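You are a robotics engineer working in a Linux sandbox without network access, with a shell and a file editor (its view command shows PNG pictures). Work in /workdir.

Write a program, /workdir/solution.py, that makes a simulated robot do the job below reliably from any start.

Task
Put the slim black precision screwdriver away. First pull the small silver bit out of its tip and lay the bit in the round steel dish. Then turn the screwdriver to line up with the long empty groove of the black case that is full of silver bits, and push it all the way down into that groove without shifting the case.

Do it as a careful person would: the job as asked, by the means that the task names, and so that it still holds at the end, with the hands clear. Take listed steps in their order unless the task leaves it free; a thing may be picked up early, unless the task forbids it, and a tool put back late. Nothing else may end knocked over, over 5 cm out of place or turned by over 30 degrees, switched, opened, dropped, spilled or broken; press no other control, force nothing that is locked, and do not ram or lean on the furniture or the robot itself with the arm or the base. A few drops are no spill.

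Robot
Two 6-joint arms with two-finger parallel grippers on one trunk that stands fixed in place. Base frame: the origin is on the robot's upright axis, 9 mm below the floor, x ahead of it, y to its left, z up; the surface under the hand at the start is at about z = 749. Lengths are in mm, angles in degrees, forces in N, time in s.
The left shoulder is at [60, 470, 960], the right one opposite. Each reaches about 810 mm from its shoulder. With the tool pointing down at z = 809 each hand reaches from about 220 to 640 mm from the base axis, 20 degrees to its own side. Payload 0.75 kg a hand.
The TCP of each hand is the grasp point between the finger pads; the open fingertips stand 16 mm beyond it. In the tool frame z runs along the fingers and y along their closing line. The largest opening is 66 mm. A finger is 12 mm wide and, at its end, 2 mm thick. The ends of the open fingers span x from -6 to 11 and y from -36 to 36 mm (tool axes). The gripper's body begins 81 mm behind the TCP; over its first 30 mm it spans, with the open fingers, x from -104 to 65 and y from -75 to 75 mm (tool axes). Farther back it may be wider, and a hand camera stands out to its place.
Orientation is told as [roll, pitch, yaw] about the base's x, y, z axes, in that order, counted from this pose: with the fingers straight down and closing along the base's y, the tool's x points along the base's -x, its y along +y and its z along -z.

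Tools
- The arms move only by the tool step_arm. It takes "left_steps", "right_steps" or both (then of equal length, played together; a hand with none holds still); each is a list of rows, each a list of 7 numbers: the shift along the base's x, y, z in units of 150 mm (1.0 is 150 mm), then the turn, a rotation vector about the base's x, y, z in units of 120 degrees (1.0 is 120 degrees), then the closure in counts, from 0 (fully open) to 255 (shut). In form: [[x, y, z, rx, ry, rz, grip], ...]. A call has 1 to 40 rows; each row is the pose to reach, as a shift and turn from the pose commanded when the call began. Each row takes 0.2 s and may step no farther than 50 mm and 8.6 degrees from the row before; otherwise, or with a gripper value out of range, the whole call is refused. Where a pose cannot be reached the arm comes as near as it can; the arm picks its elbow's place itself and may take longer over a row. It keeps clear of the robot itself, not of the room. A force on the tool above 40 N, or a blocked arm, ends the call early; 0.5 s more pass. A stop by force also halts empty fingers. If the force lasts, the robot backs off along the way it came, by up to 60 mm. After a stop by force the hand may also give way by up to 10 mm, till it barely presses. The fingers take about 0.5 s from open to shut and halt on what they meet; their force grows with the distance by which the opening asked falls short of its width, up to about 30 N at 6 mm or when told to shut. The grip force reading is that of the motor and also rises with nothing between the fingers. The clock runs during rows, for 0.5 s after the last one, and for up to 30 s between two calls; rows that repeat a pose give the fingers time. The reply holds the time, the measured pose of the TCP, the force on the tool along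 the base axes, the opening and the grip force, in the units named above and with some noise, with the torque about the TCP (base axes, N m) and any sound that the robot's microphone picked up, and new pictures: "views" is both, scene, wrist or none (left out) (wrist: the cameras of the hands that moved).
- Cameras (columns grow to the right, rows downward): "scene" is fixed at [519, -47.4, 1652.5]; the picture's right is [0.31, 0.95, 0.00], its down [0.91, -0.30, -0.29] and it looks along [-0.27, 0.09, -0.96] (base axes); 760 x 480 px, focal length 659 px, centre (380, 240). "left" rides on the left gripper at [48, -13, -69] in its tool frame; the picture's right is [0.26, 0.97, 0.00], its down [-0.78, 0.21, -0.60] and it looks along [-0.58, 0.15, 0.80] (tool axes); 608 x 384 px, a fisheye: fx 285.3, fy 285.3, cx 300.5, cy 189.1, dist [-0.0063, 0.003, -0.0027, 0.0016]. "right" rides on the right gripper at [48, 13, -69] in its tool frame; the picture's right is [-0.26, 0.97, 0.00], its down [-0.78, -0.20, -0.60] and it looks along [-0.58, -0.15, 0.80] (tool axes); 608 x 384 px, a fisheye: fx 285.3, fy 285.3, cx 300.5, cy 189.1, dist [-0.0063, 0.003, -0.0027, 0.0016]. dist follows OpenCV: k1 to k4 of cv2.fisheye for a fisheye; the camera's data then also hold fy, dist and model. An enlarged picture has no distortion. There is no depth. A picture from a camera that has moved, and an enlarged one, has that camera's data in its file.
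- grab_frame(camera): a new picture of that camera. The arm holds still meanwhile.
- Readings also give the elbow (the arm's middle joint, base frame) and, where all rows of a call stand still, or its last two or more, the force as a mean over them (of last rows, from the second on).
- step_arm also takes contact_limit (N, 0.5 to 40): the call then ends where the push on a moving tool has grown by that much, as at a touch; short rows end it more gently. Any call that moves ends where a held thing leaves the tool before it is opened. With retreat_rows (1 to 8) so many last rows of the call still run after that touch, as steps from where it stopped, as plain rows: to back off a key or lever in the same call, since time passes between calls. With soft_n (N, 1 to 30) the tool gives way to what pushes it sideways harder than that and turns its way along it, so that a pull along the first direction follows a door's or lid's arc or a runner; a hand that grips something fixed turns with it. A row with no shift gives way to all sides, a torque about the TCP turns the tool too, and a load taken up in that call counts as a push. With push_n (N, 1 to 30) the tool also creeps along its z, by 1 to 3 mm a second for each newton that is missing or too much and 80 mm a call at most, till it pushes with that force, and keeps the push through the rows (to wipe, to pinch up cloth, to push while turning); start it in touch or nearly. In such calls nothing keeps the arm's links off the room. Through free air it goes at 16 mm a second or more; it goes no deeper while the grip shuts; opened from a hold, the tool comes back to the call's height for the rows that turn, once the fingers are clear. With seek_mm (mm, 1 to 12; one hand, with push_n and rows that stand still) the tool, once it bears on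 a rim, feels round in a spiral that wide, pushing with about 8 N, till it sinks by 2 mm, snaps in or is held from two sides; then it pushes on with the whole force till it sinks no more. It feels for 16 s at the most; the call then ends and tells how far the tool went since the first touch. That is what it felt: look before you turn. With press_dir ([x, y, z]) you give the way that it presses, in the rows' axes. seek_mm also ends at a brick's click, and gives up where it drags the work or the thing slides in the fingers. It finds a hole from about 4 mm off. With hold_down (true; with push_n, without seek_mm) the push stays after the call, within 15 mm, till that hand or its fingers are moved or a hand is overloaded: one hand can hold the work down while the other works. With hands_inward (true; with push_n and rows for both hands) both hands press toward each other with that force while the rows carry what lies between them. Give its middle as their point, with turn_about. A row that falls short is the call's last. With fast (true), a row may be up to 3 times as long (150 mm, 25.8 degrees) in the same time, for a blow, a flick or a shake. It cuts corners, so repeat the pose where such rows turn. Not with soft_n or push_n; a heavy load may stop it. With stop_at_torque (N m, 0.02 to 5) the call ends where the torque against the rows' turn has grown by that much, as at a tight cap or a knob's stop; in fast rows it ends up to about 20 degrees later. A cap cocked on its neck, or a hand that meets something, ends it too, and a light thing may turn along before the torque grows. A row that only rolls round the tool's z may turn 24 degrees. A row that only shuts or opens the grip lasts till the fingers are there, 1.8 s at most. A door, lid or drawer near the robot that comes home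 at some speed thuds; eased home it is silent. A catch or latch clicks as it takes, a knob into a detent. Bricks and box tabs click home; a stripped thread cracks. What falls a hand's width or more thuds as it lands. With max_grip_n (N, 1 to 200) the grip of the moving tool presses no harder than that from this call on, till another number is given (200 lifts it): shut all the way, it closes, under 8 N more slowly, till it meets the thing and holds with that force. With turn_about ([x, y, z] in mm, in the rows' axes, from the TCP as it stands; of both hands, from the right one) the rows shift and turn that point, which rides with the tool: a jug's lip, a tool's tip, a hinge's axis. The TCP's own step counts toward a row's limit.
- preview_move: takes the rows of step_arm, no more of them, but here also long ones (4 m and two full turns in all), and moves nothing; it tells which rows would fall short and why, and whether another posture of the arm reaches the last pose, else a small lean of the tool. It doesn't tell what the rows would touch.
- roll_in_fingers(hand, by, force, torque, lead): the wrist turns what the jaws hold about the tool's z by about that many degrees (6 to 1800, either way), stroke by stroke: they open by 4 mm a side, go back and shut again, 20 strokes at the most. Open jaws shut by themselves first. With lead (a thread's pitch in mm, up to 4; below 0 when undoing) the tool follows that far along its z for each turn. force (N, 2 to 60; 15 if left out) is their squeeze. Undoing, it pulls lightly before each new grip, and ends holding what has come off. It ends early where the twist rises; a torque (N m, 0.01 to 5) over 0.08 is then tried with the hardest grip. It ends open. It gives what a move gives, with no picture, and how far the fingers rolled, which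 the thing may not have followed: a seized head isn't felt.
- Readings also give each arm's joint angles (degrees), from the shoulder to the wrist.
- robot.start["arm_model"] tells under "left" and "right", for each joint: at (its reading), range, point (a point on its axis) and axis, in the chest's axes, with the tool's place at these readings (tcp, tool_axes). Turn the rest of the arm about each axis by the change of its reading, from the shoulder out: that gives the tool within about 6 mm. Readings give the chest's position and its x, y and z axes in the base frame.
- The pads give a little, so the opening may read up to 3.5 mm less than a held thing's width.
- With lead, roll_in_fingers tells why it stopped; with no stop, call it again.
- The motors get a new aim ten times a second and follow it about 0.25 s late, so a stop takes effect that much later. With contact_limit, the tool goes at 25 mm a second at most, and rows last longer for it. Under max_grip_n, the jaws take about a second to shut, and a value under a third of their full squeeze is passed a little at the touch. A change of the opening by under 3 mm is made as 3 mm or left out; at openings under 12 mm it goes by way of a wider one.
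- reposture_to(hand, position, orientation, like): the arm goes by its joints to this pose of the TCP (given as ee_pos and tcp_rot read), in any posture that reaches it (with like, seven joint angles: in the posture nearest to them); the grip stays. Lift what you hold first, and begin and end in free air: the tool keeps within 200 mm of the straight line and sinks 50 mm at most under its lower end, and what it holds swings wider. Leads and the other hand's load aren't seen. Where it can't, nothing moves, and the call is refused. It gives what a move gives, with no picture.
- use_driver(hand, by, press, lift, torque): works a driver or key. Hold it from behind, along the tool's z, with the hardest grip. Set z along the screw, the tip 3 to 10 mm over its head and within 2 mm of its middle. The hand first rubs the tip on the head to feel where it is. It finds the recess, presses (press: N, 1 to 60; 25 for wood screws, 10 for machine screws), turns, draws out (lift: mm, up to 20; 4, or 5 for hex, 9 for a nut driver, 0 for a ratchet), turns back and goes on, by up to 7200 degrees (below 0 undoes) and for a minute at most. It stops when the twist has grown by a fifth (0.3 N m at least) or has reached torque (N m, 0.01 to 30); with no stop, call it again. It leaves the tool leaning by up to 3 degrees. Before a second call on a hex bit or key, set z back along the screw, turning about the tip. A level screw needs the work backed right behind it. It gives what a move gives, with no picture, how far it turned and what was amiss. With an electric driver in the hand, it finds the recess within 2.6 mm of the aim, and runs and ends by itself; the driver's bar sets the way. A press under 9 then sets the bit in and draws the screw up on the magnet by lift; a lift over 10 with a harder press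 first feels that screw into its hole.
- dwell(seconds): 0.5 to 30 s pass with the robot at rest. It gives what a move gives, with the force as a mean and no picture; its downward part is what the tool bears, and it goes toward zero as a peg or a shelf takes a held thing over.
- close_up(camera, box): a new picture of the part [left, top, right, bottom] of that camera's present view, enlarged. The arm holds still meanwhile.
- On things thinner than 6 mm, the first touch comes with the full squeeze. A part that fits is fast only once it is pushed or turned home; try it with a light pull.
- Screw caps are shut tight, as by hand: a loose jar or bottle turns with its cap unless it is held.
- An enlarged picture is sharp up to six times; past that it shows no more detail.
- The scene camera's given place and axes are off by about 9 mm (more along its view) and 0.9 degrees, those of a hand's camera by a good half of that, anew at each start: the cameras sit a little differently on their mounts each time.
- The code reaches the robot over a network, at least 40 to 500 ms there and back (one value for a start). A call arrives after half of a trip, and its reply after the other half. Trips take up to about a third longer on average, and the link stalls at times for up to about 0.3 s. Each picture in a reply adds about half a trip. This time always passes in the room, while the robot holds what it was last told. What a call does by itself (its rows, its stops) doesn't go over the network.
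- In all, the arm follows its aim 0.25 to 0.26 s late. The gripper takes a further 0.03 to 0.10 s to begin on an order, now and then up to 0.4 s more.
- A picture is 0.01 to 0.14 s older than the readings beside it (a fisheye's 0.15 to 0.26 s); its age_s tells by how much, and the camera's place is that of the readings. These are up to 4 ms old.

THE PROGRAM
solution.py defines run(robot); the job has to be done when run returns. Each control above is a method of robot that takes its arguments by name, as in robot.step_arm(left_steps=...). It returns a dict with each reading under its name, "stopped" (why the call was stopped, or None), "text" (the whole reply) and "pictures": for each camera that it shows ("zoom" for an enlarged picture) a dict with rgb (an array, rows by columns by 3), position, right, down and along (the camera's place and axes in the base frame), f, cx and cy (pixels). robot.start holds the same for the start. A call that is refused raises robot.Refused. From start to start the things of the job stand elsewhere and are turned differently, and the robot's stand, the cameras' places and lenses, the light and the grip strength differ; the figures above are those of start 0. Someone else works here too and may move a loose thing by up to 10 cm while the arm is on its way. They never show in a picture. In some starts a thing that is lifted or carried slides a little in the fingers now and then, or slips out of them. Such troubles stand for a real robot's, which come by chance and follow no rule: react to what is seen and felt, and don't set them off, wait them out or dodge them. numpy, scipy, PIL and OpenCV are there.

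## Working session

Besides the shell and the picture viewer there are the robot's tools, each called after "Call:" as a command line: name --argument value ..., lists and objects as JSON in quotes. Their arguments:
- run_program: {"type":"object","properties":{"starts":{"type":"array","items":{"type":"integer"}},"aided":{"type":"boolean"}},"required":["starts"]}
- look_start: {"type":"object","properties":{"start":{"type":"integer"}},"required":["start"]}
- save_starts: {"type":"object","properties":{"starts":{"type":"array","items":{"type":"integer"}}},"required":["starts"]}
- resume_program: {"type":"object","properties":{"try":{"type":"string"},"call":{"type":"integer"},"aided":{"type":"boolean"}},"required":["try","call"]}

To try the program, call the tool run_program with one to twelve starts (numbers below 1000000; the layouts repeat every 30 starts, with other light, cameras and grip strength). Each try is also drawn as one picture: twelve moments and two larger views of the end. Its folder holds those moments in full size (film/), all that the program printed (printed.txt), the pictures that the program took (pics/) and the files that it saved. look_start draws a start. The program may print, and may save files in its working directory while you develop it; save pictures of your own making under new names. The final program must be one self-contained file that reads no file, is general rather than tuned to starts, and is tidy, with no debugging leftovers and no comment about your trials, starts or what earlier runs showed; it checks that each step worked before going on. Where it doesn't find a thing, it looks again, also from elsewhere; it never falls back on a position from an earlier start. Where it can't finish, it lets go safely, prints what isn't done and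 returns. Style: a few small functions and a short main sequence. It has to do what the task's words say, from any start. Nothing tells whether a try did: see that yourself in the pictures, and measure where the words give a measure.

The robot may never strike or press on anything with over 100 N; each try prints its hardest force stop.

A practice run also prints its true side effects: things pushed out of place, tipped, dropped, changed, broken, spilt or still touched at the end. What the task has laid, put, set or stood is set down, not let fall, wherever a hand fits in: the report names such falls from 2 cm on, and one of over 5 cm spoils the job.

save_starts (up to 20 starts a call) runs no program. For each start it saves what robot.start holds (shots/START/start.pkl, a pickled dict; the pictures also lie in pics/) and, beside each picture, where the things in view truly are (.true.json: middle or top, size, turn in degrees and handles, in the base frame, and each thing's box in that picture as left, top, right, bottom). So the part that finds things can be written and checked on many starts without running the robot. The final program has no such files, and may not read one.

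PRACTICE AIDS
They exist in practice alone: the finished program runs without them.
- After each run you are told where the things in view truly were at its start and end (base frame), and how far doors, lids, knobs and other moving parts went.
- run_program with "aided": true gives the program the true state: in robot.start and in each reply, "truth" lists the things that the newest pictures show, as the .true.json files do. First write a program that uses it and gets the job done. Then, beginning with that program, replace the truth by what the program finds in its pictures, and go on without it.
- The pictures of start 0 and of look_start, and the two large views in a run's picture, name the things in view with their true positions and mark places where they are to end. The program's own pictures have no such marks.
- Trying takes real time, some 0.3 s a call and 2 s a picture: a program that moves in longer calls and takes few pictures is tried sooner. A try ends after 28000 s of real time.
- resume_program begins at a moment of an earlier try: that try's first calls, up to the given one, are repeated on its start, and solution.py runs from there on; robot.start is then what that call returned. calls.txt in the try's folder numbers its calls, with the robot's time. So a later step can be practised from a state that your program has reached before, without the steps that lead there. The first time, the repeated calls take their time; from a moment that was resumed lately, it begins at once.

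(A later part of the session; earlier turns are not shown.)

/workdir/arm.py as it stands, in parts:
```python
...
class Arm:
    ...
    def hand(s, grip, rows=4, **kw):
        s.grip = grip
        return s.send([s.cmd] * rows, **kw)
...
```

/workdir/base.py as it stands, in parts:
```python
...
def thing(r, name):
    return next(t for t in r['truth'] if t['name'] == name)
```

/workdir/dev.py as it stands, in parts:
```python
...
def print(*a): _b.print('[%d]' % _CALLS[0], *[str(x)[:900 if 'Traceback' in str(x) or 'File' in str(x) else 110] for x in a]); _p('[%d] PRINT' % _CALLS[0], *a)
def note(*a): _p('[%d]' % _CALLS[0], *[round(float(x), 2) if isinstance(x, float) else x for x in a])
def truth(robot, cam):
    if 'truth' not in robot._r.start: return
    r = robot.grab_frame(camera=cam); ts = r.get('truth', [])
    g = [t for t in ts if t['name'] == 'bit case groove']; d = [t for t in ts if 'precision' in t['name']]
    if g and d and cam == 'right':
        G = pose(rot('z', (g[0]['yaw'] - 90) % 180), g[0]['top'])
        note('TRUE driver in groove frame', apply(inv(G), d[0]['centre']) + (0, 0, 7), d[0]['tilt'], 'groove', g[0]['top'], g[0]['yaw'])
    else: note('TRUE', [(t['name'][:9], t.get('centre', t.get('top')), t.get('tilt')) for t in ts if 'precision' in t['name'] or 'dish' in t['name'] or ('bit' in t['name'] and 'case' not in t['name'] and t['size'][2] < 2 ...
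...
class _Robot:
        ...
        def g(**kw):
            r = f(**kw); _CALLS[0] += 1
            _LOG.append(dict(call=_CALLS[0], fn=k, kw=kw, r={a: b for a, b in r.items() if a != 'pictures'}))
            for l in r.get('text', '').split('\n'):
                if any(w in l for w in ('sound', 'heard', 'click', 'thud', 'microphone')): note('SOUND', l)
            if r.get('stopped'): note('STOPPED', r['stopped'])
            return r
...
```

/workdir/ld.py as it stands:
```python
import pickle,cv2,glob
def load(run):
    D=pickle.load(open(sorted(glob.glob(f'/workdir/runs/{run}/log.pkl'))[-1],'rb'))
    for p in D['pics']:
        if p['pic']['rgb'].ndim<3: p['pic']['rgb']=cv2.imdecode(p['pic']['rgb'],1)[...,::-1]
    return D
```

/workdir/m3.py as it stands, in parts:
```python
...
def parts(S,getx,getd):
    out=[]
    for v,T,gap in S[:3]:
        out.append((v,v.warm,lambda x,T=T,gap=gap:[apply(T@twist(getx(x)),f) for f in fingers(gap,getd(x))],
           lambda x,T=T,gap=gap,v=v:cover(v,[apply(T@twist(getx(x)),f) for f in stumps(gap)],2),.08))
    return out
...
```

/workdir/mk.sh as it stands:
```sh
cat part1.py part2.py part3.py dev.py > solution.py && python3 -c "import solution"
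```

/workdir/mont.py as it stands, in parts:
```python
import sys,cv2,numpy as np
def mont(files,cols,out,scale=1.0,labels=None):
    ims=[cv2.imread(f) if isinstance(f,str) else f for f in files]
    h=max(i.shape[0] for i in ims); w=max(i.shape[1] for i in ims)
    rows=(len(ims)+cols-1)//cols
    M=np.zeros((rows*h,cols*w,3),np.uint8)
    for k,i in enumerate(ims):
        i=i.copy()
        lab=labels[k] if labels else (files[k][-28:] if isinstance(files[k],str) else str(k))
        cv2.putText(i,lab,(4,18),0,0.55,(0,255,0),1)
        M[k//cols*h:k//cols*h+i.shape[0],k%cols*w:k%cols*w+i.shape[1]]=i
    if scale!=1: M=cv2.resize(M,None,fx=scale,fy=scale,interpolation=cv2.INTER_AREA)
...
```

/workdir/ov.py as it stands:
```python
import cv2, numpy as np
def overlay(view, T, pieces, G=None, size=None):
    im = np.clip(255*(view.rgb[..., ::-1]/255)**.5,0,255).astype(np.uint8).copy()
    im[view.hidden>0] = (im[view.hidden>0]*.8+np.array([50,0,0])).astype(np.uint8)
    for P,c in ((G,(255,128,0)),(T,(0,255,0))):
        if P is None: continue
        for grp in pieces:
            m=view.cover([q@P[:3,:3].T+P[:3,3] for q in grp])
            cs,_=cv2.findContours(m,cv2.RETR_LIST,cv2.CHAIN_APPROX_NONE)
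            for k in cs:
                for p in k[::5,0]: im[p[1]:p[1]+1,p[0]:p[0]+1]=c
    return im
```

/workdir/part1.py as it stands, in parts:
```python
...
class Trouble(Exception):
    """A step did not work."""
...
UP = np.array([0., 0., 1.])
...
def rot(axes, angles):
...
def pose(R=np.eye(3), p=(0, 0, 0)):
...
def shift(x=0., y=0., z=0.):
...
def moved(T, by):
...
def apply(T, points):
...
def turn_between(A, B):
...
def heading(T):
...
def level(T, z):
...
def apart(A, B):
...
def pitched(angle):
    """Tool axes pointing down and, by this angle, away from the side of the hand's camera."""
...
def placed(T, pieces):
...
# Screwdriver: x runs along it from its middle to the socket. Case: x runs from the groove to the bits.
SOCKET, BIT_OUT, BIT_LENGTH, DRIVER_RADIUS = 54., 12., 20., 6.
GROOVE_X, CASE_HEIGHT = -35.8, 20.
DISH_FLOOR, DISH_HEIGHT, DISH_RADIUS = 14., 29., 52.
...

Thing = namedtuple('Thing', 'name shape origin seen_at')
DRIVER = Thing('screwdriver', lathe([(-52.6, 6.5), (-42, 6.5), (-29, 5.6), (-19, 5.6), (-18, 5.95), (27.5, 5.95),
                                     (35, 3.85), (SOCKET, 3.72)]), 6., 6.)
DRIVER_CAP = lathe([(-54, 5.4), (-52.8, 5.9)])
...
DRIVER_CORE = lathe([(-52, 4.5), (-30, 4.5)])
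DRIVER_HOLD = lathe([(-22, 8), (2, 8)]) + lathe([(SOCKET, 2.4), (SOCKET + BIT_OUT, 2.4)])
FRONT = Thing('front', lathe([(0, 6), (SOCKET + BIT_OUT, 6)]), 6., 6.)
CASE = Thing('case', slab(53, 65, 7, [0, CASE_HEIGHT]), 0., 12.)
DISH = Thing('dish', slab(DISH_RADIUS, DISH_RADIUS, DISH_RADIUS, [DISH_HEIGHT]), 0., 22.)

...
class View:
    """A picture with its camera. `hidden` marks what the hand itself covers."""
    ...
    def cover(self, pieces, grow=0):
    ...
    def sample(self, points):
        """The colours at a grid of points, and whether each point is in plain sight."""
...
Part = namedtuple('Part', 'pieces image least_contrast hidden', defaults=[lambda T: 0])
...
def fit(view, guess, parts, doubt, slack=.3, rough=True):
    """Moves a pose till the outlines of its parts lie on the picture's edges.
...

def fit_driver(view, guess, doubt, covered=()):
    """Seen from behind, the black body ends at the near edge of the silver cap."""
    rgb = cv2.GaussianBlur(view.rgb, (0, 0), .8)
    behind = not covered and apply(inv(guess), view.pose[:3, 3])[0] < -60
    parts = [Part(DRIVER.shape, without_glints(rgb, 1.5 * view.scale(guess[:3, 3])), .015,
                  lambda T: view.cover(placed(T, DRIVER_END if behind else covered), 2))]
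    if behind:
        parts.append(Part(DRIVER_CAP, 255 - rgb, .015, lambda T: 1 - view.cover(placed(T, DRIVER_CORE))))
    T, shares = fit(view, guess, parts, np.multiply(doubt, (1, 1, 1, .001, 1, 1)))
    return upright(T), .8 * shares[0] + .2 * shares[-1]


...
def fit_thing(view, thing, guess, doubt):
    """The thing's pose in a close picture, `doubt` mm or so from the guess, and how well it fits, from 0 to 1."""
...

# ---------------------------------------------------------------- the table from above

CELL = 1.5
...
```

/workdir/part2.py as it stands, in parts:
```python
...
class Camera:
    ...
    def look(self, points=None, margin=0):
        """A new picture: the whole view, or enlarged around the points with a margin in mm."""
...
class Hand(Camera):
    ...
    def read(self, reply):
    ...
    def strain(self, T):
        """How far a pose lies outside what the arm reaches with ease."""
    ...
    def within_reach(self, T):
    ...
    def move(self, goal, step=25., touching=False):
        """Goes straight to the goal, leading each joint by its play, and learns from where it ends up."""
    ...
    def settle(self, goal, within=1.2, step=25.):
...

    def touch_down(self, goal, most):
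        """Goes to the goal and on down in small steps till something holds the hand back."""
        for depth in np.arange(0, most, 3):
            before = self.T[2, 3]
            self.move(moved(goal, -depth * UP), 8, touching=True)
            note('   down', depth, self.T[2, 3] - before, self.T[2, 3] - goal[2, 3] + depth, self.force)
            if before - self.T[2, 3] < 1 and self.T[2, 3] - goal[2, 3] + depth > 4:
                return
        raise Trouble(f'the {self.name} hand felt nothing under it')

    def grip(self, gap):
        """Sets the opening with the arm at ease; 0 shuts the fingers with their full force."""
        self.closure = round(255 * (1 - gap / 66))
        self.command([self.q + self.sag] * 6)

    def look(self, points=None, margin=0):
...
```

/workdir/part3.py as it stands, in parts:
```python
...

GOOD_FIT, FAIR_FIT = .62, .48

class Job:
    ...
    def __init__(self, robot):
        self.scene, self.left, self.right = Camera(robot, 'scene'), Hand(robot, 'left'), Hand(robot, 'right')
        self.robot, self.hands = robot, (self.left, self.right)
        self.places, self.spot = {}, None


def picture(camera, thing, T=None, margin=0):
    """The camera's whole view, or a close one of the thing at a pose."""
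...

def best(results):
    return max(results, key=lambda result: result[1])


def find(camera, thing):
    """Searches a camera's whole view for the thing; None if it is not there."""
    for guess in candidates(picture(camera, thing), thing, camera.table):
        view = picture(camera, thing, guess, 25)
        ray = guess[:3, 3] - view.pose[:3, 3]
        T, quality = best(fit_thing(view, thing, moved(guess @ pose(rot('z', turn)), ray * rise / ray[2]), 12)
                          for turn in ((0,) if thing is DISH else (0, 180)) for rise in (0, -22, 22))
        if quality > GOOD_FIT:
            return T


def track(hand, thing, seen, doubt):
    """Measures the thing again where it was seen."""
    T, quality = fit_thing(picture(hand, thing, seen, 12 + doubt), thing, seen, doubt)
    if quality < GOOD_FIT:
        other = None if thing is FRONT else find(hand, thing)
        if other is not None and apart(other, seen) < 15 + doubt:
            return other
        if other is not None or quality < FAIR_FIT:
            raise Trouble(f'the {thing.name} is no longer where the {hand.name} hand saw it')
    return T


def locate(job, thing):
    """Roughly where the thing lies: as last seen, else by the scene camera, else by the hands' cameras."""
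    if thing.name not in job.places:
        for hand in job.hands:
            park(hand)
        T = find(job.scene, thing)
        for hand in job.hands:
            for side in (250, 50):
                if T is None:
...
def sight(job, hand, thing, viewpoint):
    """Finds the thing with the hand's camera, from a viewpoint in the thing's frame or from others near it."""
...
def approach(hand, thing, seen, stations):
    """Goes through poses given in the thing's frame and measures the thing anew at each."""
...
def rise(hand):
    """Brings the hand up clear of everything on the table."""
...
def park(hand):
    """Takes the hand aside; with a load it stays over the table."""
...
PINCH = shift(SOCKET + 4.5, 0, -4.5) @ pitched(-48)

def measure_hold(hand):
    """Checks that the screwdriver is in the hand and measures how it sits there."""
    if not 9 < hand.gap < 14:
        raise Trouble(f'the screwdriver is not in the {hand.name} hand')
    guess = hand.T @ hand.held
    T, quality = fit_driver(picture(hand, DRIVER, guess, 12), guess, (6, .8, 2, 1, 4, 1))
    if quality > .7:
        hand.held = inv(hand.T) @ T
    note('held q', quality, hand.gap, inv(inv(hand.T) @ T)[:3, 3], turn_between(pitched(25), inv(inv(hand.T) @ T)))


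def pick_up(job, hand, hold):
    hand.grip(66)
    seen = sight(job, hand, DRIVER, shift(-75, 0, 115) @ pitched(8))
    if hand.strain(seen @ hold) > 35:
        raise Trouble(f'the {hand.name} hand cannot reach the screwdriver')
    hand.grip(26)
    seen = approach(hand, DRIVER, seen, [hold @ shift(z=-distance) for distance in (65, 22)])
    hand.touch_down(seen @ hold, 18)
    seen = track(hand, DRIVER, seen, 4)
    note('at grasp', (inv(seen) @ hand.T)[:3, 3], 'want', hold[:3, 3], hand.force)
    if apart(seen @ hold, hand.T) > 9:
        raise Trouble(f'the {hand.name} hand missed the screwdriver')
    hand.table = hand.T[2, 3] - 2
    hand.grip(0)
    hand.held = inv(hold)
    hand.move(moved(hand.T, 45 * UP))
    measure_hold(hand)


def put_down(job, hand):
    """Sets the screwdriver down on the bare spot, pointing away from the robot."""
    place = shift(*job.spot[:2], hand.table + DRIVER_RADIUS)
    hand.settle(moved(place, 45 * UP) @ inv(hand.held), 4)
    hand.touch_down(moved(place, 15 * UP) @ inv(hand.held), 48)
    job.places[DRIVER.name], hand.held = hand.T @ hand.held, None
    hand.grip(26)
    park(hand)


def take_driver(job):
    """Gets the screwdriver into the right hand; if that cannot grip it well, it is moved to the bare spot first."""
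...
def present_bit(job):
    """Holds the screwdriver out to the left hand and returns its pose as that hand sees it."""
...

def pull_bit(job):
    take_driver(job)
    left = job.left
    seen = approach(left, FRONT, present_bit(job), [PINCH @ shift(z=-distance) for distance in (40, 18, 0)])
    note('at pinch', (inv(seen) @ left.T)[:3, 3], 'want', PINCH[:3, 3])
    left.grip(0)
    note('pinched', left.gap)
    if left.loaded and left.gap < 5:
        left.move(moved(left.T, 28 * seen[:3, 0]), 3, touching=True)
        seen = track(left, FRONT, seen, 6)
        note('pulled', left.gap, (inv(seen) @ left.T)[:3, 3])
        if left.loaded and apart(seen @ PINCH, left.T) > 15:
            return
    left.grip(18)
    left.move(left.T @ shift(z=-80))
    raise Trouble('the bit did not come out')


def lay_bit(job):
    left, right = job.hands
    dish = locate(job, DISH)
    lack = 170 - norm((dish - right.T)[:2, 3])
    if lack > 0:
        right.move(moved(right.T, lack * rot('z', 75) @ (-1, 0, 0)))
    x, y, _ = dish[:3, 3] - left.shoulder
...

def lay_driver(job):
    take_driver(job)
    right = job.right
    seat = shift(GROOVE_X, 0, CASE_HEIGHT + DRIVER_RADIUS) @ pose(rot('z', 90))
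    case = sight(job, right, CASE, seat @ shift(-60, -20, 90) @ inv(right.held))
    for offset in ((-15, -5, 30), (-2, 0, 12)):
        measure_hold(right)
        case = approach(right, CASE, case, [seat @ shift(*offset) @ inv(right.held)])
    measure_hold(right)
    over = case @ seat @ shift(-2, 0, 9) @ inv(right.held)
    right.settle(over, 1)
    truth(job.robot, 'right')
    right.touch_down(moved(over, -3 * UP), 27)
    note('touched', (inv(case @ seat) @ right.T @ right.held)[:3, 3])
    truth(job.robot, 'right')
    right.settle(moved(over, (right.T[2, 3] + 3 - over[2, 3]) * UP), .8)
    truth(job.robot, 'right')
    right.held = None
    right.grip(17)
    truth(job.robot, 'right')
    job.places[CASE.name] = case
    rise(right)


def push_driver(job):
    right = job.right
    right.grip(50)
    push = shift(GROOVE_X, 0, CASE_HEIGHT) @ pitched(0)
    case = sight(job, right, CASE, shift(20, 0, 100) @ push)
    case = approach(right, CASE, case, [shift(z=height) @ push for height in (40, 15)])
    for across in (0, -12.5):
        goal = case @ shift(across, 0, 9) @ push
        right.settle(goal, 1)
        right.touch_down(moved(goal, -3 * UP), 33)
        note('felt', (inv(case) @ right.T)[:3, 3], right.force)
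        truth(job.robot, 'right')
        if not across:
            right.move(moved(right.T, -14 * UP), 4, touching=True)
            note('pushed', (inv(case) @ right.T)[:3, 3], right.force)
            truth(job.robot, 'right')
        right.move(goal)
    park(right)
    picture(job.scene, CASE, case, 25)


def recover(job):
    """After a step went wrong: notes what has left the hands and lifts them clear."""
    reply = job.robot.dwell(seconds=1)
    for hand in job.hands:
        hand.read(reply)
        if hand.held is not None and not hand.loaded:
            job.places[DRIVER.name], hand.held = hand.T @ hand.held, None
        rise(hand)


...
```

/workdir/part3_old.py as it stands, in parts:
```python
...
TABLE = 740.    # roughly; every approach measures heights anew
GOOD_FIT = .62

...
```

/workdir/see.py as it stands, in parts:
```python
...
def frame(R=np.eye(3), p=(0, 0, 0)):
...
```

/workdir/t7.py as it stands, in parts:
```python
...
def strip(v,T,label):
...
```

```bash
cd /workdir && grep -n 'screw d[0-9] \|screw d1[01] ' runs/024_start[58]/notes.txt | cut -c15-70; grep -B3 -A2 '== lay_driver' runs/024_start*/notes.txt | grep '#\|TRUE' | cut -c15-200; python3 sh2.py 4 400 024_4 15-18 40 024_5 30 024_8 27 16
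```

```text
5/notes.txt:18:   #14 screw d10 q0.86 [464.8  -6.1 741.9
5/notes.txt:19:   #15 screw d7 q0.80 [467.3  -6.9 741.3]
5/notes.txt:23:   #16 screw d4 q0.87 [468.7  -7.7 741.1]
8/notes.txt:17:   #14 screw d10 q0.82 [463.  -19.9 754.4
8/notes.txt:18:   #15 screw d7 q0.79 [462.2 -18.7 753.7]
8/notes.txt:22:   #16 screw d4 q0.72 [461.  -17.6 753.4]
4/notes.txt-[103] TRUE [('precision', [343.0, 1.0, 813.0], 94), ('steel par', [404.0, 241.0, 761.0], 0), ('cross-hea', [405.0, 237.0, 765.0], 73)]
4/notes.txt-   #42 case d12 q0.68 [ 405.2 -165.5  743.4] [ 6.7 -2.   3.5] [ 2.  -4.6  0.5]
4/notes.txt-   #42 case d12 q0.68 [ 405.2 -165.5  743.4] [  6.8  18.6 -18.5] [ 2.  -4.6  0.5]
5/notes.txt-[66] TRUE [('precision', [317.0, -4.0, 803.0], 92), ('steel par', [430.0, 117.0, 750.0], 0), ('cross-hea', [435.0, 111.0, 757.0], 71)]
5/notes.txt-   #34 case d12 q0.74 [ 393.7 -142.4  742. ] [ 10.2 -17.9   6.8] [3.  3.3 9.2]
5/notes.txt-   #34 case d12 q0.69 [ 386.  -123.8  717.4] [  0.6 -19.8   4.2] [ 3.6 -0.2  7.9]
8/notes.txt-[76] TRUE [('precision', [333.0, 3.0, 821.0], 88), ('steel par', [373.0, 168.0, 755.0], 0), ('cross-hea', [372.0, 165.0, 760.0], 74)]
8/notes.txt-   #29 case d12 q0.61 [ 382.2 -159.3  739.7] [ 0.2  8.7 -7.3] [-1.9  0.6  4.7]
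8/notes.txt-   #29 case d12 q0.96 [ 382.2 -159.3  739.8] [-10.2  -5.8  14.7] [-1.9  0.7  4.7]
```

View /workdir/v/a.png

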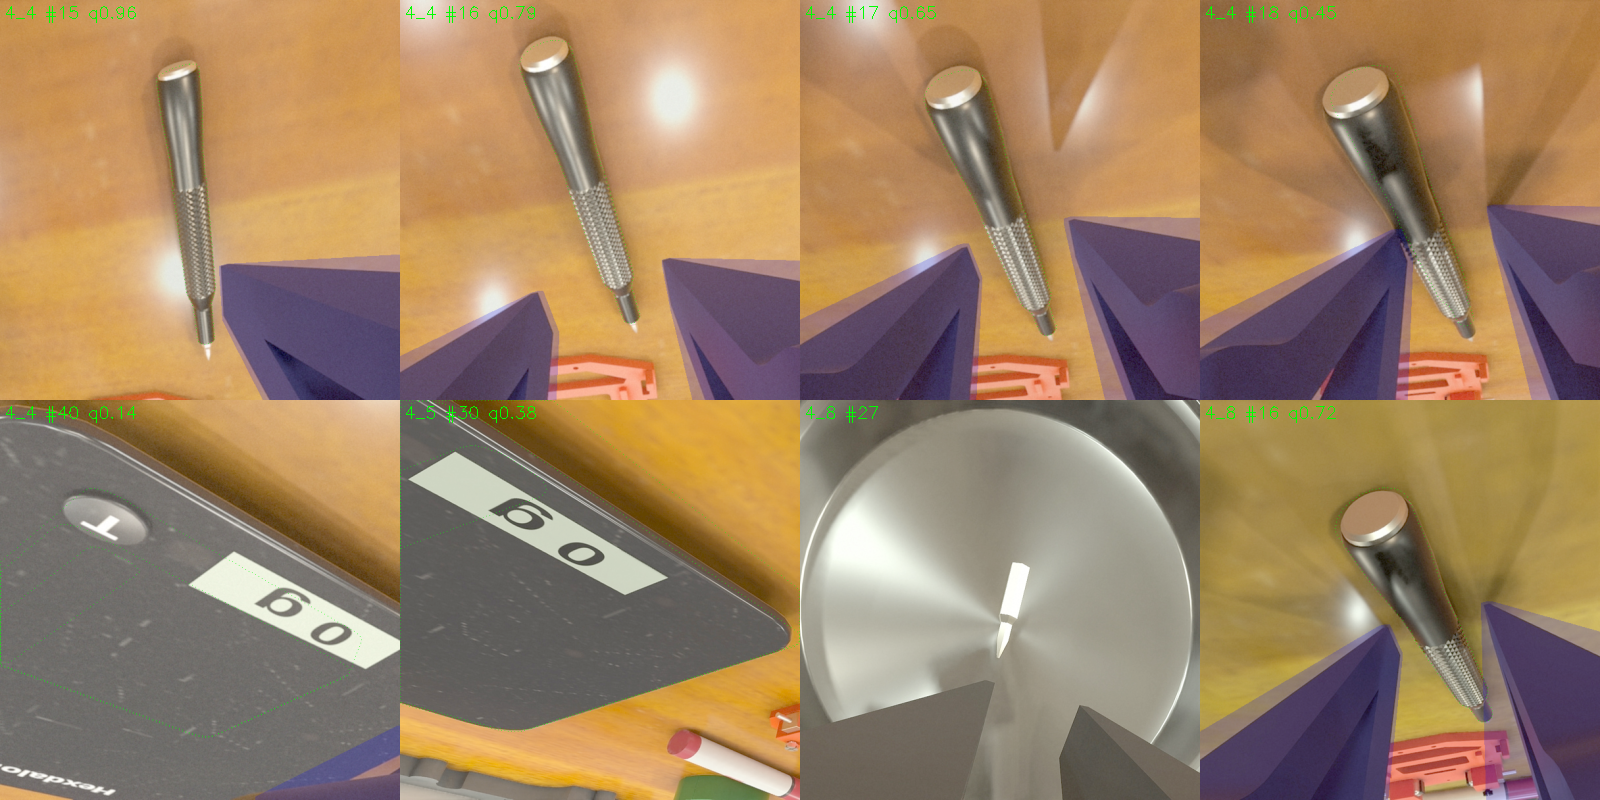

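```bash
cd /workdir && cat > f2.py <<'E'
def socket_light(view, driver):
    y, z = np.mgrid[-1:1.1:.5, -1:1.1:.5]
    mouth, seen = view.sample(apply(driver, np.dstack([0 * y + SOCKET, y, z])))
    return np.median(mouth.mean(2)), np.median(view.rgb.mean(2)), seen.mean()

def lying_bit(view, place, reach, dbg=None):
    """A small rod that stands out from a plain ground, near a place and at its height; None if there is none."""
    y, x = np.mgrid[-reach:reach:.5, -reach:reach:.5]
    rgb, seen = view.sample(np.dstack([x, y, 0 * x]) + place)
    ground = cv2.medianBlur(rgb.astype(np.uint8), 25).astype(np.float32)
    odd = norm(cv2.GaussianBlur(rgb, (0, 0), .7) - ground, axis=2) / (norm(ground, axis=2) + 40) * seen
    if dbg is not None: dbg += [rgb[...,::-1].astype(np.uint8), np.dstack([np.clip(odd*800,0,255).astype(np.uint8)]*3)]
    for least in (.2, .12, .07):
        blobs = cv2.morphologyEx((odd > least).astype(np.uint8), cv2.MORPH_CLOSE, np.ones((5, 5), np.uint8))
        rods = []
        for blob in cv2.findContours(blobs, cv2.RETR_LIST, cv2.CHAIN_APPROX_SIMPLE)[0]:
            middle, (a, b), angle = cv2.minAreaRect(blob.astype(np.float32) / 2 - reach)
            if 12 < max(a, b) < 25 and 2 < min(a, b) < 7:
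                rods.append((norm(middle), middle, angle + 90 * (b > a), a, b))
        if rods:
            return least, [np.r_[r[1], r[2:]] for r in sorted(rods)]
E
cat > t20.py <<'E'
exec(open('part1.py').read()); exec(open('f2.py').read())
from ld import load
from mont import mont
np.set_printoptions(precision=1,suppress=True,linewidth=170)
ims=[]
for r in ('024_start4','024_start5','024_start8','016_start2','015_start1'):
    D=load(r); out=[]
    for n in sorted({e['n'] for e in D['log'] if e.get('thing')=='front'}):
        e=max([e for e in D['log'] if e.get('n')==n],key=lambda e:e['q']); v=View(D['pics'][n]['pic']); out.append(np.array(socket_light(v,e['T'])[:2]).round())
    print(r,*out)
    if r[:3]=='024':
        e=[e for e in D['log'] if e.get('thing')=='dish'][-1]; v=View(D['pics'][e['n']+1]['pic'])
        print(lying_bit(v,apply(e['T'],(0,0,16)),36,ims))
mont([cv2.resize(i,(280,280)) for i in ims],6,'v/a.png',1,['']*len(ims))
E
python3 t20.py
```

```text
024_start4 [140.  81.] [151.  86.] [149.  81.] [153.  78.] [ 1. 94.]
(0.2, [array([26.7, 20.1, 32.2, 20.7,  2.9])])
024_start5 [91. 78.] [98. 78.] [97. 72.] [104.  73.] [ 1. 75.]
(0.2, [array([-26.9, -30.4, 142.3,   5.3,  24.8]), array([-32.2,  27.5,  70.6,  15.8,   6.9]), array([ 26. , -33.6,  33. ,  12.6,   2.9])])
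024_start8 [86. 85.] [93. 79.] [108.  83.] [115.  81.] [ 0. 80.]
(0.2, [array([-0.1, -2.3, 71.6, 20.2,  5.1])])
016_start2 [228.  68.] [217.  66.] [183.  73.] [158.  68.] [161.  70.]
015_start1 [106.  87.] [121.  94.] [133.  85.] [137.  80.] [146.  87.]
```

View /workdir/v/a.png

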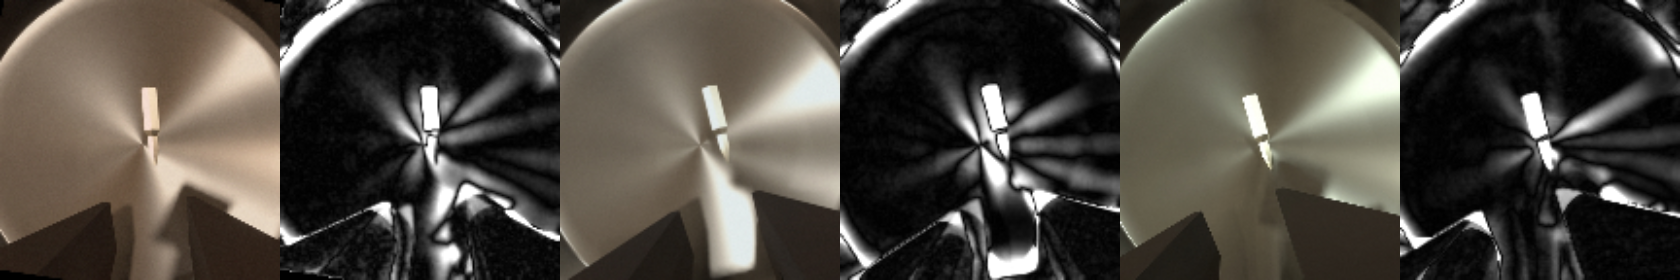

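```bash
cd /workdir && python3 - <<'E'
s=open('part1.py').read()
s=s.replace('''Thing = namedtuple('Thing', 'name shape origin seen_at')''','''# `origin` and `seen_at` are heights over the table; a fit worse than `least_fit` is not believed.
Thing = namedtuple('Thing', 'name shape origin seen_at least_fit')''')
s=s.replace("(SOCKET, 3.72)]), 6., 6.)","(SOCKET, 3.72)]), 6., 6., .5)").replace("BIT_OUT, 6)]), 6., 6.)","BIT_OUT, 6)]), 6., 6., .62)").replace("0., 12.)","0., 12., .68)").replace("0., 22.)","0., 22., .62)")
s=s.replace("SOCKET, BIT_OUT, BIT_LENGTH, DRIVER_RADIUS = 54., 12., 20., 6.","SOCKET, BIT_OUT, DRIVER_RADIUS = 54., 12., 6.")
s=s.replace('''def fit_driver(view, guess, doubt, covered=()):
    """Seen from behind, the black body ends at the near edge of the silver cap."""
''','''def cap_edge(view):
    """Seen from behind, the screwdriver's black body ends at the near edge of its silver cap."""
    return Part(DRIVER_CAP, 255 - cv2.GaussianBlur(view.rgb, (0, 0), .8), .015,
                lambda T: 1 - view.cover(placed(T, DRIVER_CORE)))


def fit_driver(view, guess, doubt, covered=()):
''')
s=s.replace('''        parts.append(Part(DRIVER_CAP, 255 - rgb, .015, lambda T: 1 - view.cover(placed(T, DRIVER_CORE))))''','''        parts.append(cap_edge(view))''')
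s=s.replace('''# ---------------------------------------------------------------- the table from above
''','''def best(results):
    return max(results, key=lambda result: result[1])


def socket_empty(view, driver):
    """Without the bit, the socket's mouth is a black hole."""
    y, z = np.mgrid[-1:1.1:.5, -1:1.1:.5]
    mouth, _ = view.sample(apply(driver, np.dstack([0 * y + SOCKET, y, z])))
    return np.median(mouth) < .15 * np.median(view.rgb)


def lying_bit(view, place, reach, on_wood):
    """The bit's shank, a short bar that stands out from a plain ground, near a place; None if there is none."""
    y, x = np.mgrid[-reach - 15:reach + 15:.5, -reach - 15:reach + 15:.5]
    results = []
    for angle in range(0, 360, 10):
        T = pose(rot('z', angle), place)
        rgb, seen = view.sample(apply(T, np.dstack([x, y, 0 * x])))
        bar = cv2.blur(rgb, (17, 3))
        steps = bar - np.array([np.roll(bar, 7, 0), np.roll(bar, -7, 0), np.roll(cv2.blur(rgb, (3, 5)), 15, 1)])
        score = (steps * steps.sum(0)).sum(3).min(0) / (norm(steps.sum(0), axis=2) + 1) / (norm(bar, axis=2) + 40)
        score *= cv2.erode(seen.astype(np.uint8), np.ones((19, 33), np.uint8)) * (np.hypot(x, y) < reach)
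        if on_wood and seen.any():
            tint = rgb / (norm(rgb, axis=2, keepdims=True) + 10)
            wood = seen & (norm(tint - np.median(tint[seen], 0), axis=2) < .2)
            score *= cv2.blur(wood.astype(np.float32), (61, 61)) > .75
        k = score.argmax()
        results.append((T @ shift(x.flat[k], y.flat[k]), score.flat[k]))
    T, score = best(results)
    note('   #%d bit' % view.n, score, T[:3, 3] - place, heading(T), on_wood)
    return T if score > .1 else None


# ---------------------------------------------------------------- the table from above
''')
open('part1.py','w').write(s)

s=open('part2.py').read()
a=s.index('    def touch_down'); b=s.index('    def grip')
s=s[:a]+'''    def lowered(self, T, depth):
        """A pose farther down and a little toward the shoulder: so the soft arm presses without dragging."""
        inward = (self.shoulder - T[:3, 3]) * (1, 1, 0)
        return moved(T, depth * (.45 * inward / norm(inward) - UP))

    def touch_down(self, goal, above, below):
        """Goes down in small steps, from so far above the goal to so far below, till something holds the hand back."""
        self.settle(self.lowered(goal, -above), 1 + above / 10)
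        for depth in np.arange(3 - above, below + 7, 3):
            before = self.T[2, 3]
            self.move(self.lowered(goal, depth), 8, touching=True)
            note('   down', depth, self.T[2, 3] - before, self.T[2, 3] - goal[2, 3] + depth, self.force)
            if before - self.T[2, 3] < 1 and self.T[2, 3] - goal[2, 3] + depth > 4:
                return
        raise Trouble(f'the {self.name} hand felt nothing under it')

'''+s[b:]
open('part2.py','w').write(s)

s=open('part3.py').read()
s=s.replace("GOOD_FIT, FAIR_FIT = .62, .48","GOOD_FIT = .62")
s=s.replace('''def best(results):
    return max(results, key=lambda result: result[1])


''','')
s=s.replace("        if quality > GOOD_FIT:\n            return T","        if quality > max(GOOD_FIT, thing.least_fit):\n            return T")
def sub(name,new):
    global s
    a=s.index('def '+name+'('); b=s.find('\n\n\n',a)
    s=s[:a]+new.strip('\n')+(s[b:] if b>0 else '\n')
sub('track','''
def track(hand, thing, seen, doubt):
    """Measures the thing again where it was seen."""
    view = picture(hand, thing, seen, 12 + doubt)
    T, quality = best(fit_thing(view, thing, moved(seen, rise * doubt * UP), doubt) for rise in (0, .6, -.6))
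    if quality < thing.least_fit:
        raise Trouble(f'the {thing.name} is no longer where the {hand.name} hand saw it')
    return T
''')
sub('measure_hold','''
def measure_hold(hand):
    """Checks that the screwdriver is in the hand and measures how it sits there; against black only its cap shows."""
    if not 9 < hand.gap < 14:
        raise Trouble(f'the screwdriver is not in the {hand.name} hand')
    view = picture(hand, DRIVER, hand.T @ hand.held, 15)
    slid, (cap_fit,) = fit(view, hand.T @ hand.held, [cap_edge(view)], (8, .3, .1, .01, .01, .01))
    T, quality = fit_driver(view, slid, (4, .8, 2, 1, 4, 1))
    note('held q', cap_fit, quality, hand.gap, (inv(slid) @ hand.T)[:3, 3], (inv(T) @ hand.T)[:3, 3], turn_between(pitched(25), inv(T) @ hand.T))
    if quality > .8 or cap_fit > .55:
        hand.held = inv(hand.T) @ (T if quality > .8 else slid)
''')
sub('pick_up','''
def pick_up(job, hand, hold):
    hand.grip(66)
    seen = sight(job, hand, DRIVER, shift(-75, 0, 115) @ pitched(8))
    if hand.strain(seen @ hold) > 35:
        raise Trouble(f'the {hand.name} hand cannot reach the screwdriver')
    hand.grip(26)
    seen = approach(hand, DRIVER, seen, [hold @ shift(z=-distance) for distance in (65, 25)])
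    hand.touch_down(seen @ hold, 6, 12)
    note('at grasp', (inv(seen) @ hand.T)[:3, 3], 'want', hold[:3, 3], hand.force)
    hand.grip(0)
    hand.held, hand.table = inv(hold), hand.T[2, 3] - 2
    hand.move(moved(hand.T, 45 * UP))
    measure_hold(hand)
''')
sub('put_down','''
def put_down(job, hand):
    """Sets the screwdriver down on the bare spot, pointing away from the robot."""
    place = shift(*job.spot[:2], hand.table + DRIVER_RADIUS) @ inv(hand.held)
    hand.move(moved(place, 50 * UP))
    hand.touch_down(place, 18, 25)
    job.places[DRIVER.name], hand.held = hand.T @ hand.held, None
    hand.grip(26)
    park(hand)
''')
sub('pull_bit','''
def pull_bit(job):
    """Ends when the socket is seen empty."""
    take_driver(job)
    left = job.left
    seen = approach(left, FRONT, present_bit(job), [PINCH @ shift(z=-distance) for distance in (40, 18)])
    if socket_empty(picture(left, FRONT, seen, 5), seen):
        return
    seen = approach(left, FRONT, seen, [PINCH])
    if apart(seen @ PINCH, left.T) > 1.8:
        seen = approach(left, FRONT, seen, [PINCH])
    note('at pinch', (inv(seen) @ left.T)[:3, 3], 'want', PINCH[:3, 3])
    left.grip(0)
    note('pinched', left.gap)
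    if left.gap > 5:
        left.grip(18)
    left.move(moved(left.T, 28 * seen[:3, 0]), 3, touching=True)
    seen = track(left, FRONT, seen, 6)
    note('pulled', left.gap, (inv(seen) @ left.T)[:3, 3])
    if not socket_empty(picture(left, FRONT, seen, 5), seen):
        left.grip(18)
        left.move(left.T @ shift(z=-80))
        raise Trouble('the bit did not come out')
''')
sub('lay_bit','''
def in_dish(job):
    """The left fingertips' pose on the floor of the dish, in its frame."""
    x, y, _ = locate(job, DISH)[:3, 3] - job.left.shoulder
    return pose(rot('z', np.degrees(np.arctan2(y, x)) + 120), DISH_FLOOR * UP) @ pitched(-30)


def look_for_bit(hand, place, reach, on_wood=True):
    return lying_bit(hand.look(np.array([place]), reach + 15), place, reach, on_wood)


def search_table(job):
    """Looks for the bit around where the left hand lost it."""
    left = job.left
    park(job.right)
    for offset in ((0, 0), (0, 90), (0, -90), (80, 45), (80, -45), (-80, 45), (-80, -45)):
        place = np.append(job.bit_last[:2, 3] + offset, left.table + 2)
        left.settle(left.within_reach(shift(*place) @ shift(10, 0, 120) @ pitched(0)), 10, 45)
        bit = look_for_bit(left, place, 60)
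        if bit is not None:
            return bit
    raise Trouble('the bit is neither in the dish nor on the table')


def pick_up_bit(left, bit):
    """The first touch gives the table's height, and with that the bit's exact place."""
    left.grip(18)
    for height, doubt in ((45, 21), (18, 6)):
        bit = min((bit, bit @ pose(rot('z', 180))), key=lambda T: -T[:2, 0] @ (1, -.5))
        left.settle(bit @ shift(z=height) @ pitched(0), 2)
        bit = look_for_bit(left, level(bit, left.table + 2)[:3, 3], 25)
        if bit is None:
            raise Trouble('the left hand lost sight of the bit')
        bit = min((bit, bit @ pose(rot('z', 180))), key=lambda T: T[:3, 0] @ left.T[:3, 0])
        left.touch_down(level(bit, left.table) @ pitched(0), doubt, doubt + 6)
        left.table = left.T[2, 3]
        truth(left.robot, 'left')
    left.grip(0)
    left.move(moved(left.T, 50 * UP))
    if not left.loaded:
        raise Trouble('the left hand missed the bit')


def lay_bit(job):
    """Ends when the bit is seen in the dish."""
    left, right = job.hands
    place = in_dish(job)
    lack = 170 - norm((locate(job, DISH) - right.T)[:2, 3])
    if lack > 10:
        right.move(moved(right.T, lack * rot('z', 75) @ (-1, 0, 0)))
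    dish = sight(job, left, DISH, place @ shift(-15, 0, -95))
    dish = approach(left, DISH, dish, [place @ shift(z=-45)])
    if left.loaded:
        left.touch_down(dish @ place, 12, 20)
        note('in dish', left.gap, (left.T - dish)[:3, 3])
    left.grip(14)
    for backed in ((-25, 0, -60), (-10, 30, -80)):
        left.move(dish @ place @ shift(*backed))
        if look_for_bit(left, apply(dish, (DISH_FLOOR + 2) * UP), 32, on_wood=False) is not None:
            return park(left)
    pick_up_bit(left, search_table(job))
    raise Trouble('the bit had to be picked up from the table')
''')
sub('lay_driver','''
def lay_driver(job):
    take_driver(job)
    right = job.right
    seat = shift(GROOVE_X, 0, CASE_HEIGHT + 3) @ pose(rot('z', 90))
    case = sight(job, right, CASE, seat @ shift(-55, -25, 90) @ inv(right.held))
    for offset in ((-35, -14, 52), (-15, -5, 32), (0, 0, 18)):
        case = approach(right, CASE, case, [seat @ shift(*offset) @ inv(right.held)])
        truth(job.robot, 'right', inv(case @ seat) @ right.T @ right.held)
    measure_hold(right)
    goal = case @ seat @ shift(-1) @ inv(right.held)
    right.touch_down(goal, 9, 12)
    truth(job.robot, 'right', inv(case @ seat) @ right.T @ right.held)
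    right.settle(moved(goal, (right.T[2, 3] + 3.5 - goal[2, 3]) * UP), 1)
    truth(job.robot, 'right', inv(case @ seat) @ right.T @ right.held)
    right.held = None
    right.grip(17)
    truth(job.robot, 'right')
    job.places[CASE.name] = case
    rise(right)
''')
sub('push_driver','''
def push_driver(job):
    right = job.right
    right.grip(50)
    push = shift(GROOVE_X, 0, CASE_HEIGHT) @ pitched(0)
    case = sight(job, right, CASE, shift(20, 0, 100) @ push)
    case = approach(right, CASE, case, [shift(z=height) @ push for height in (45, 18)])
    right.touch_down(case @ push, 6, 12)
    note('felt', (inv(case) @ right.T)[:3, 3], right.force)
    truth(job.robot, 'right')
    right.move(right.lowered(right.T, 13), 4, touching=True)
    note('pushed', (inv(case) @ right.T)[:3, 3], right.force)
    truth(job.robot, 'right')
    park(right)
''')
s=s.replace("self.places, self.spot = {}, None","self.places, self.spot, self.bit_last = {}, None, None")
s=s.replace('''        hand.read(reply)
        if hand.held''','''        hand.read(reply)
        if hand is job.left and hand.closure == 255:
            job.bit_last = hand.T
        if hand.held''')
open('part3.py','w').write(s)

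s=open('dev.py').read()
s=s.replace("def truth(robot, cam):","def truth(robot, cam, seen=None):")
s=s.replace('''        note('TRUE driver in groove frame', apply(inv(G), d[0]['centre']) + (0, 0, 7), d[0]['tilt'], 'groove', g[0]['top'], g[0]['yaw'])''','''        t = apply(inv(G), d[0]['centre']) + (0, 0, 7)
        note('TRUE', t, d[0]['tilt'], 'groove', np.array(g[0]['top'][:2] + [g[0]['yaw']]), *(() if seen is None else ('seen-true', seen[:3, 3] + (0, 0, 23) - t)))''')
s+='''
_lay_bit = lay_bit
def lay_bit(job, once=[]):
    if LAY_ON_TABLE and not once:
        once.append(1); left = job.left
        P = pose(rot('z', 60), (job.spot[0] + 30, job.spot[1] + 20, left.table)) @ pitched(-30)
        park(job.right); left.move(moved(P, 50 * UP)); left.touch_down(P, 21, 30); left.move(moved(left.T, 8 * UP)); left.grip(14); job.bit_last = moved(left.T, (15, 25, 0)); rise(left)
    _lay_bit(job)
LAY_ON_TABLE = True
'''
open('dev.py','w').write(s)
E
sh mk.sh
```

```text
(no output)
```

Call:
run_program --starts '[8,10,20,27]' --aided true

```text
start 8: the program ran to its end; ended at 190 s after 151 calls; force stops 0; side effects: none; picture: runs/025_start8/film.png
truly, at the start (base frame, mm): precision screwdriver middle [455.0, -10.0, 747.0], turned -2.0 degrees; steel parts dish middle [373.0, 168.0, 755.0], turned -87.0 degrees; bit case groove top [345.0, -143.0, 747.0], turned 158.0 degrees; kitchen scale tare button middle [527.0, -300.0, 760.0], slid to -0.0 (shut 0.0, open 2.0); nut socket bit middle [399.0, -220.0, 762.0], turned 158.0 degrees; nut socket bit middle [386.0, -215.0, 762.0], turned 158.0 degrees; thick hex bit middle [403.0, -210.0, 762.0], turned 158.0 degrees; nut socket bit middle [373.0, -210.0, 762.0], turned 158.0 degrees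; pointed bit middle [382.0, -108.0, 762.0], turned 158.0 degrees; thick hex bit middle [390.0, -205.0, 762.0], turned 158.0 degrees; thin hex bit middle [408.0, -200.0, 762.0], turned 158.0 degrees; pointed bit middle [396.0, -113.0, 762.0], turned 158.0 degrees; nut socket bit middle [359.0, -204.0, 761.0], turned 158.0 degrees; thick hex bit middle [377.0, -199.0, 762.0], turned 158.0 degrees; thin hex bit middle [394.0, -195.0, 762.0], turned 158.0 degrees; flat-tip bit middle [412.0, -190.0, 762.0], turned 158.0 degrees
truly, at the end (base frame, mm): precision screwdriver middle [347.0, -145.0, 754.0], turned -22.0 degrees; steel parts dish middle [373.0, 168.0, 755.0], turned -87.0 degrees; bit case groove top [347.0, -142.0, 747.0], turned 158.0 degrees; nut socket bit middle [360.0, -203.0, 761.0], turned 158.0 degrees; nut socket bit middle [347.0, -197.0, 762.0], turned 158.0 degrees; nut socket bit middle [373.0, -208.0, 761.0], turned 158.0 degrees; nut socket bit middle [387.0, -214.0, 761.0], turned 158.0 degrees; nut socket bit middle [400.0, -219.0, 762.0], turned 158.0 degrees; thick hex bit middle [364.0, -193.0, 762.0], turned 158.0 degrees; thick hex bit middle [378.0, -198.0, 762.0], turned 158.0 degrees; thick hex bit middle [391.0, -204.0, 762.0], turned 158.0 degrees; thick hex bit middle [404.0, -209.0, 762.0], turned 158.0 degrees; thin hex bit middle [368.0, -183.0, 762.0], turned 158.0 degrees; thin hex bit middle [355.0, -177.0, 762.0], turned 158.0 degrees; thin hex bit middle [382.0, -188.0, 762.0], turned 158.0 degrees; thin hex bit middle [395.0, -194.0, 762.0], turned 158.0 degrees
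truly, parts that move: kitchen scale tare button slides from 0 (shut) to 2 (open) mm: -0 at the start, -0 to -0 on the way, -0 at the end

start 10: the program ran to its end; ended at 217 s after 150 calls; force stops 0; side effects: none; picture: runs/025_start10/film.png
truly, at the start (base frame, mm): precision screwdriver middle [483.0, -18.0, 746.0], turned 2.0 degrees; steel parts dish middle [383.0, 155.0, 755.0], turned -125.0 degrees; bit case groove top [381.0, -158.0, 747.0], turned 162.0 degrees; nut socket bit middle [385.0, -214.0, 761.0], turned 162.0 degrees; nut socket bit middle [399.0, -219.0, 761.0], turned 162.0 degrees; nut socket bit middle [413.0, -223.0, 761.0], turned 162.0 degrees; nut socket bit middle [426.0, -228.0, 761.0], turned 162.0 degrees; thick hex bit middle [388.0, -204.0, 761.0], turned 162.0 degrees; nut socket bit middle [440.0, -232.0, 761.0], turned 162.0 degrees; thick hex bit middle [402.0, -208.0, 761.0], turned 162.0 degrees; thick hex bit middle [416.0, -213.0, 761.0], turned 162.0 degrees; thick hex bit middle [430.0, -217.0, 761.0], turned 162.0 degrees; thin hex bit middle [392.0, -193.0, 761.0], turned 162.0 degrees; thin hex bit middle [406.0, -198.0, 761.0], turned 162.0 degrees; thick hex bit middle [443.0, -222.0, 761.0], turned 162.0 degrees; thin hex bit middle [433.0, -207.0, 761.0], turned 162.0 degrees
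truly, at the end (base frame, mm): precision screwdriver middle [382.0, -158.0, 753.0], turned 71.0 degrees; steel parts dish middle [383.0, 155.0, 755.0], turned -125.0 degrees; bit case groove top [381.0, -158.0, 747.0], turned 162.0 degrees; nut socket bit middle [385.0, -214.0, 761.0], turned 162.0 degrees; nut socket bit middle [399.0, -219.0, 761.0], turned 162.0 degrees; nut socket bit middle [413.0, -223.0, 761.0], turned 162.0 degrees; nut socket bit middle [426.0, -228.0, 761.0], turned 162.0 degrees; nut socket bit middle [440.0, -232.0, 761.0], turned 162.0 degrees; thick hex bit middle [402.0, -208.0, 761.0], turned 162.0 degrees; thick hex bit middle [416.0, -213.0, 761.0], turned 162.0 degrees; thick hex bit middle [430.0, -217.0, 761.0], turned 162.0 degrees; thin hex bit middle [392.0, -193.0, 761.0], turned 162.0 degrees; thick hex bit middle [443.0, -222.0, 761.0], turned 162.0 degrees; thin hex bit middle [406.0, -198.0, 761.0], turned 162.0 degrees; thin hex bit middle [419.0, -203.0, 761.0], turned 162.0 degrees; thin hex bit middle [433.0, -207.0, 761.0], turned 162.0 degrees

start 20: the program ran to its end; ended at 225 s after 155 calls; force stops 0; side effects: none; picture: runs/025_start20/film.png
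truly, at the start (base frame, mm): precision screwdriver middle [493.0, -34.0, 745.0], turned 0.0 degrees; steel parts dish middle [463.0, 153.0, 754.0], turned 115.0 degrees; bit case groove top [387.0, -171.0, 746.0], turned 160.0 degrees; nut socket bit middle [388.0, -227.0, 760.0], turned 160.0 degrees; nut socket bit middle [402.0, -232.0, 760.0], turned 160.0 degrees; nut socket bit middle [416.0, -237.0, 760.0], turned 160.0 degrees; nut socket bit middle [429.0, -242.0, 760.0], turned 160.0 degrees; thick hex bit middle [392.0, -216.0, 760.0], turned 160.0 degrees; nut socket bit middle [443.0, -247.0, 760.0], turned 160.0 degrees; nut socket bit middle [407.0, -175.0, 760.0], turned 160.0 degrees; nut socket bit middle [421.0, -181.0, 760.0], turned 160.0 degrees; nut socket bit middle [435.0, -186.0, 760.0], turned 160.0 degrees; nut socket bit middle [448.0, -191.0, 760.0], turned 160.0 degrees; nut socket bit middle [462.0, -196.0, 760.0], turned 160.0 degrees; bit case middle [420.0, -183.0, 749.0], turned 160.0 degrees; kitchen scale tare button middle [572.0, -323.0, 758.0], slid to -0.0 (shut 0.0, open 2.0)
truly, at the end (base frame, mm): precision screwdriver middle [388.0, -173.0, 752.0], turned -20.0 degrees; steel parts dish middle [463.0, 153.0, 754.0], turned 115.0 degrees; bit case groove top [388.0, -170.0, 746.0], turned 160.0 degrees; nut socket bit middle [389.0, -226.0, 760.0], turned 160.0 degrees; nut socket bit middle [403.0, -231.0, 760.0], turned 160.0 degrees; nut socket bit middle [416.0, -236.0, 760.0], turned 160.0 degrees; nut socket bit middle [430.0, -241.0, 760.0], turned 160.0 degrees; nut socket bit middle [443.0, -246.0, 760.0], turned 160.0 degrees; thick hex bit middle [407.0, -221.0, 760.0], turned 160.0 degrees; thick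 hex bit middle [420.0, -226.0, 760.0], turned 160.0 degrees; thick hex bit middle [434.0, -231.0, 760.0], turned 160.0 degrees; thin hex bit middle [397.0, -205.0, 760.0], turned 160.0 degrees; thick hex bit middle [447.0, -236.0, 760.0], turned 160.0 degrees; thin hex bit middle [410.0, -211.0, 760.0], turned 160.0 degrees; thin hex bit middle [424.0, -216.0, 760.0], turned 160.0 degrees; thin hex bit middle [437.0, -221.0, 760.0], turned 160.0 degrees
truly, parts that move: kitchen scale tare button slides from 0 (shut) to 2 (open) mm: -0 at the start, -0 to -0 on the way, -0 at the end

start 27: the program ran to its end; ended at 306 s after 198 calls; force stops 0; side effects: none; picture: runs/025_start27/film.png
truly, at the start (base frame, mm): precision screwdriver middle [539.0, 15.0, 750.0], turned 1.0 degrees; steel parts dish middle [531.0, 288.0, 759.0], turned -127.0 degrees; bit case groove top [437.0, -124.0, 751.0], turned 162.0 degrees; bit case middle [471.0, -136.0, 754.0], turned 162.0 degrees; kitchen scale tare button middle [627.0, -270.0, 763.0], slid to -0.0 (shut 0.0, open 2.0); kitchen scale middle [716.0, -220.0, 753.0], turned -93.0 degrees
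truly, at the end (base frame, mm): precision screwdriver middle [437.0, -123.0, 757.0], turned 72.0 degrees; steel parts dish middle [531.0, 288.0, 759.0], turned -127.0 degrees; bit case groove top [436.0, -125.0, 751.0], turned 162.0 degrees
truly, parts that move: kitchen scale tare button slides from 0 (shut) to 2 (open) mm: -0 at the start, -0 to -0 on the way, -0 at the end; checker test button slides from 0 (shut) to 2 (open) mm: -0 at the start, -0 to -0 on the way, -0 at the end; charger start button slides from 0 (shut) to 2 (open) mm: -0 at the start, -0 to -0 on the way, -0 at the end
```

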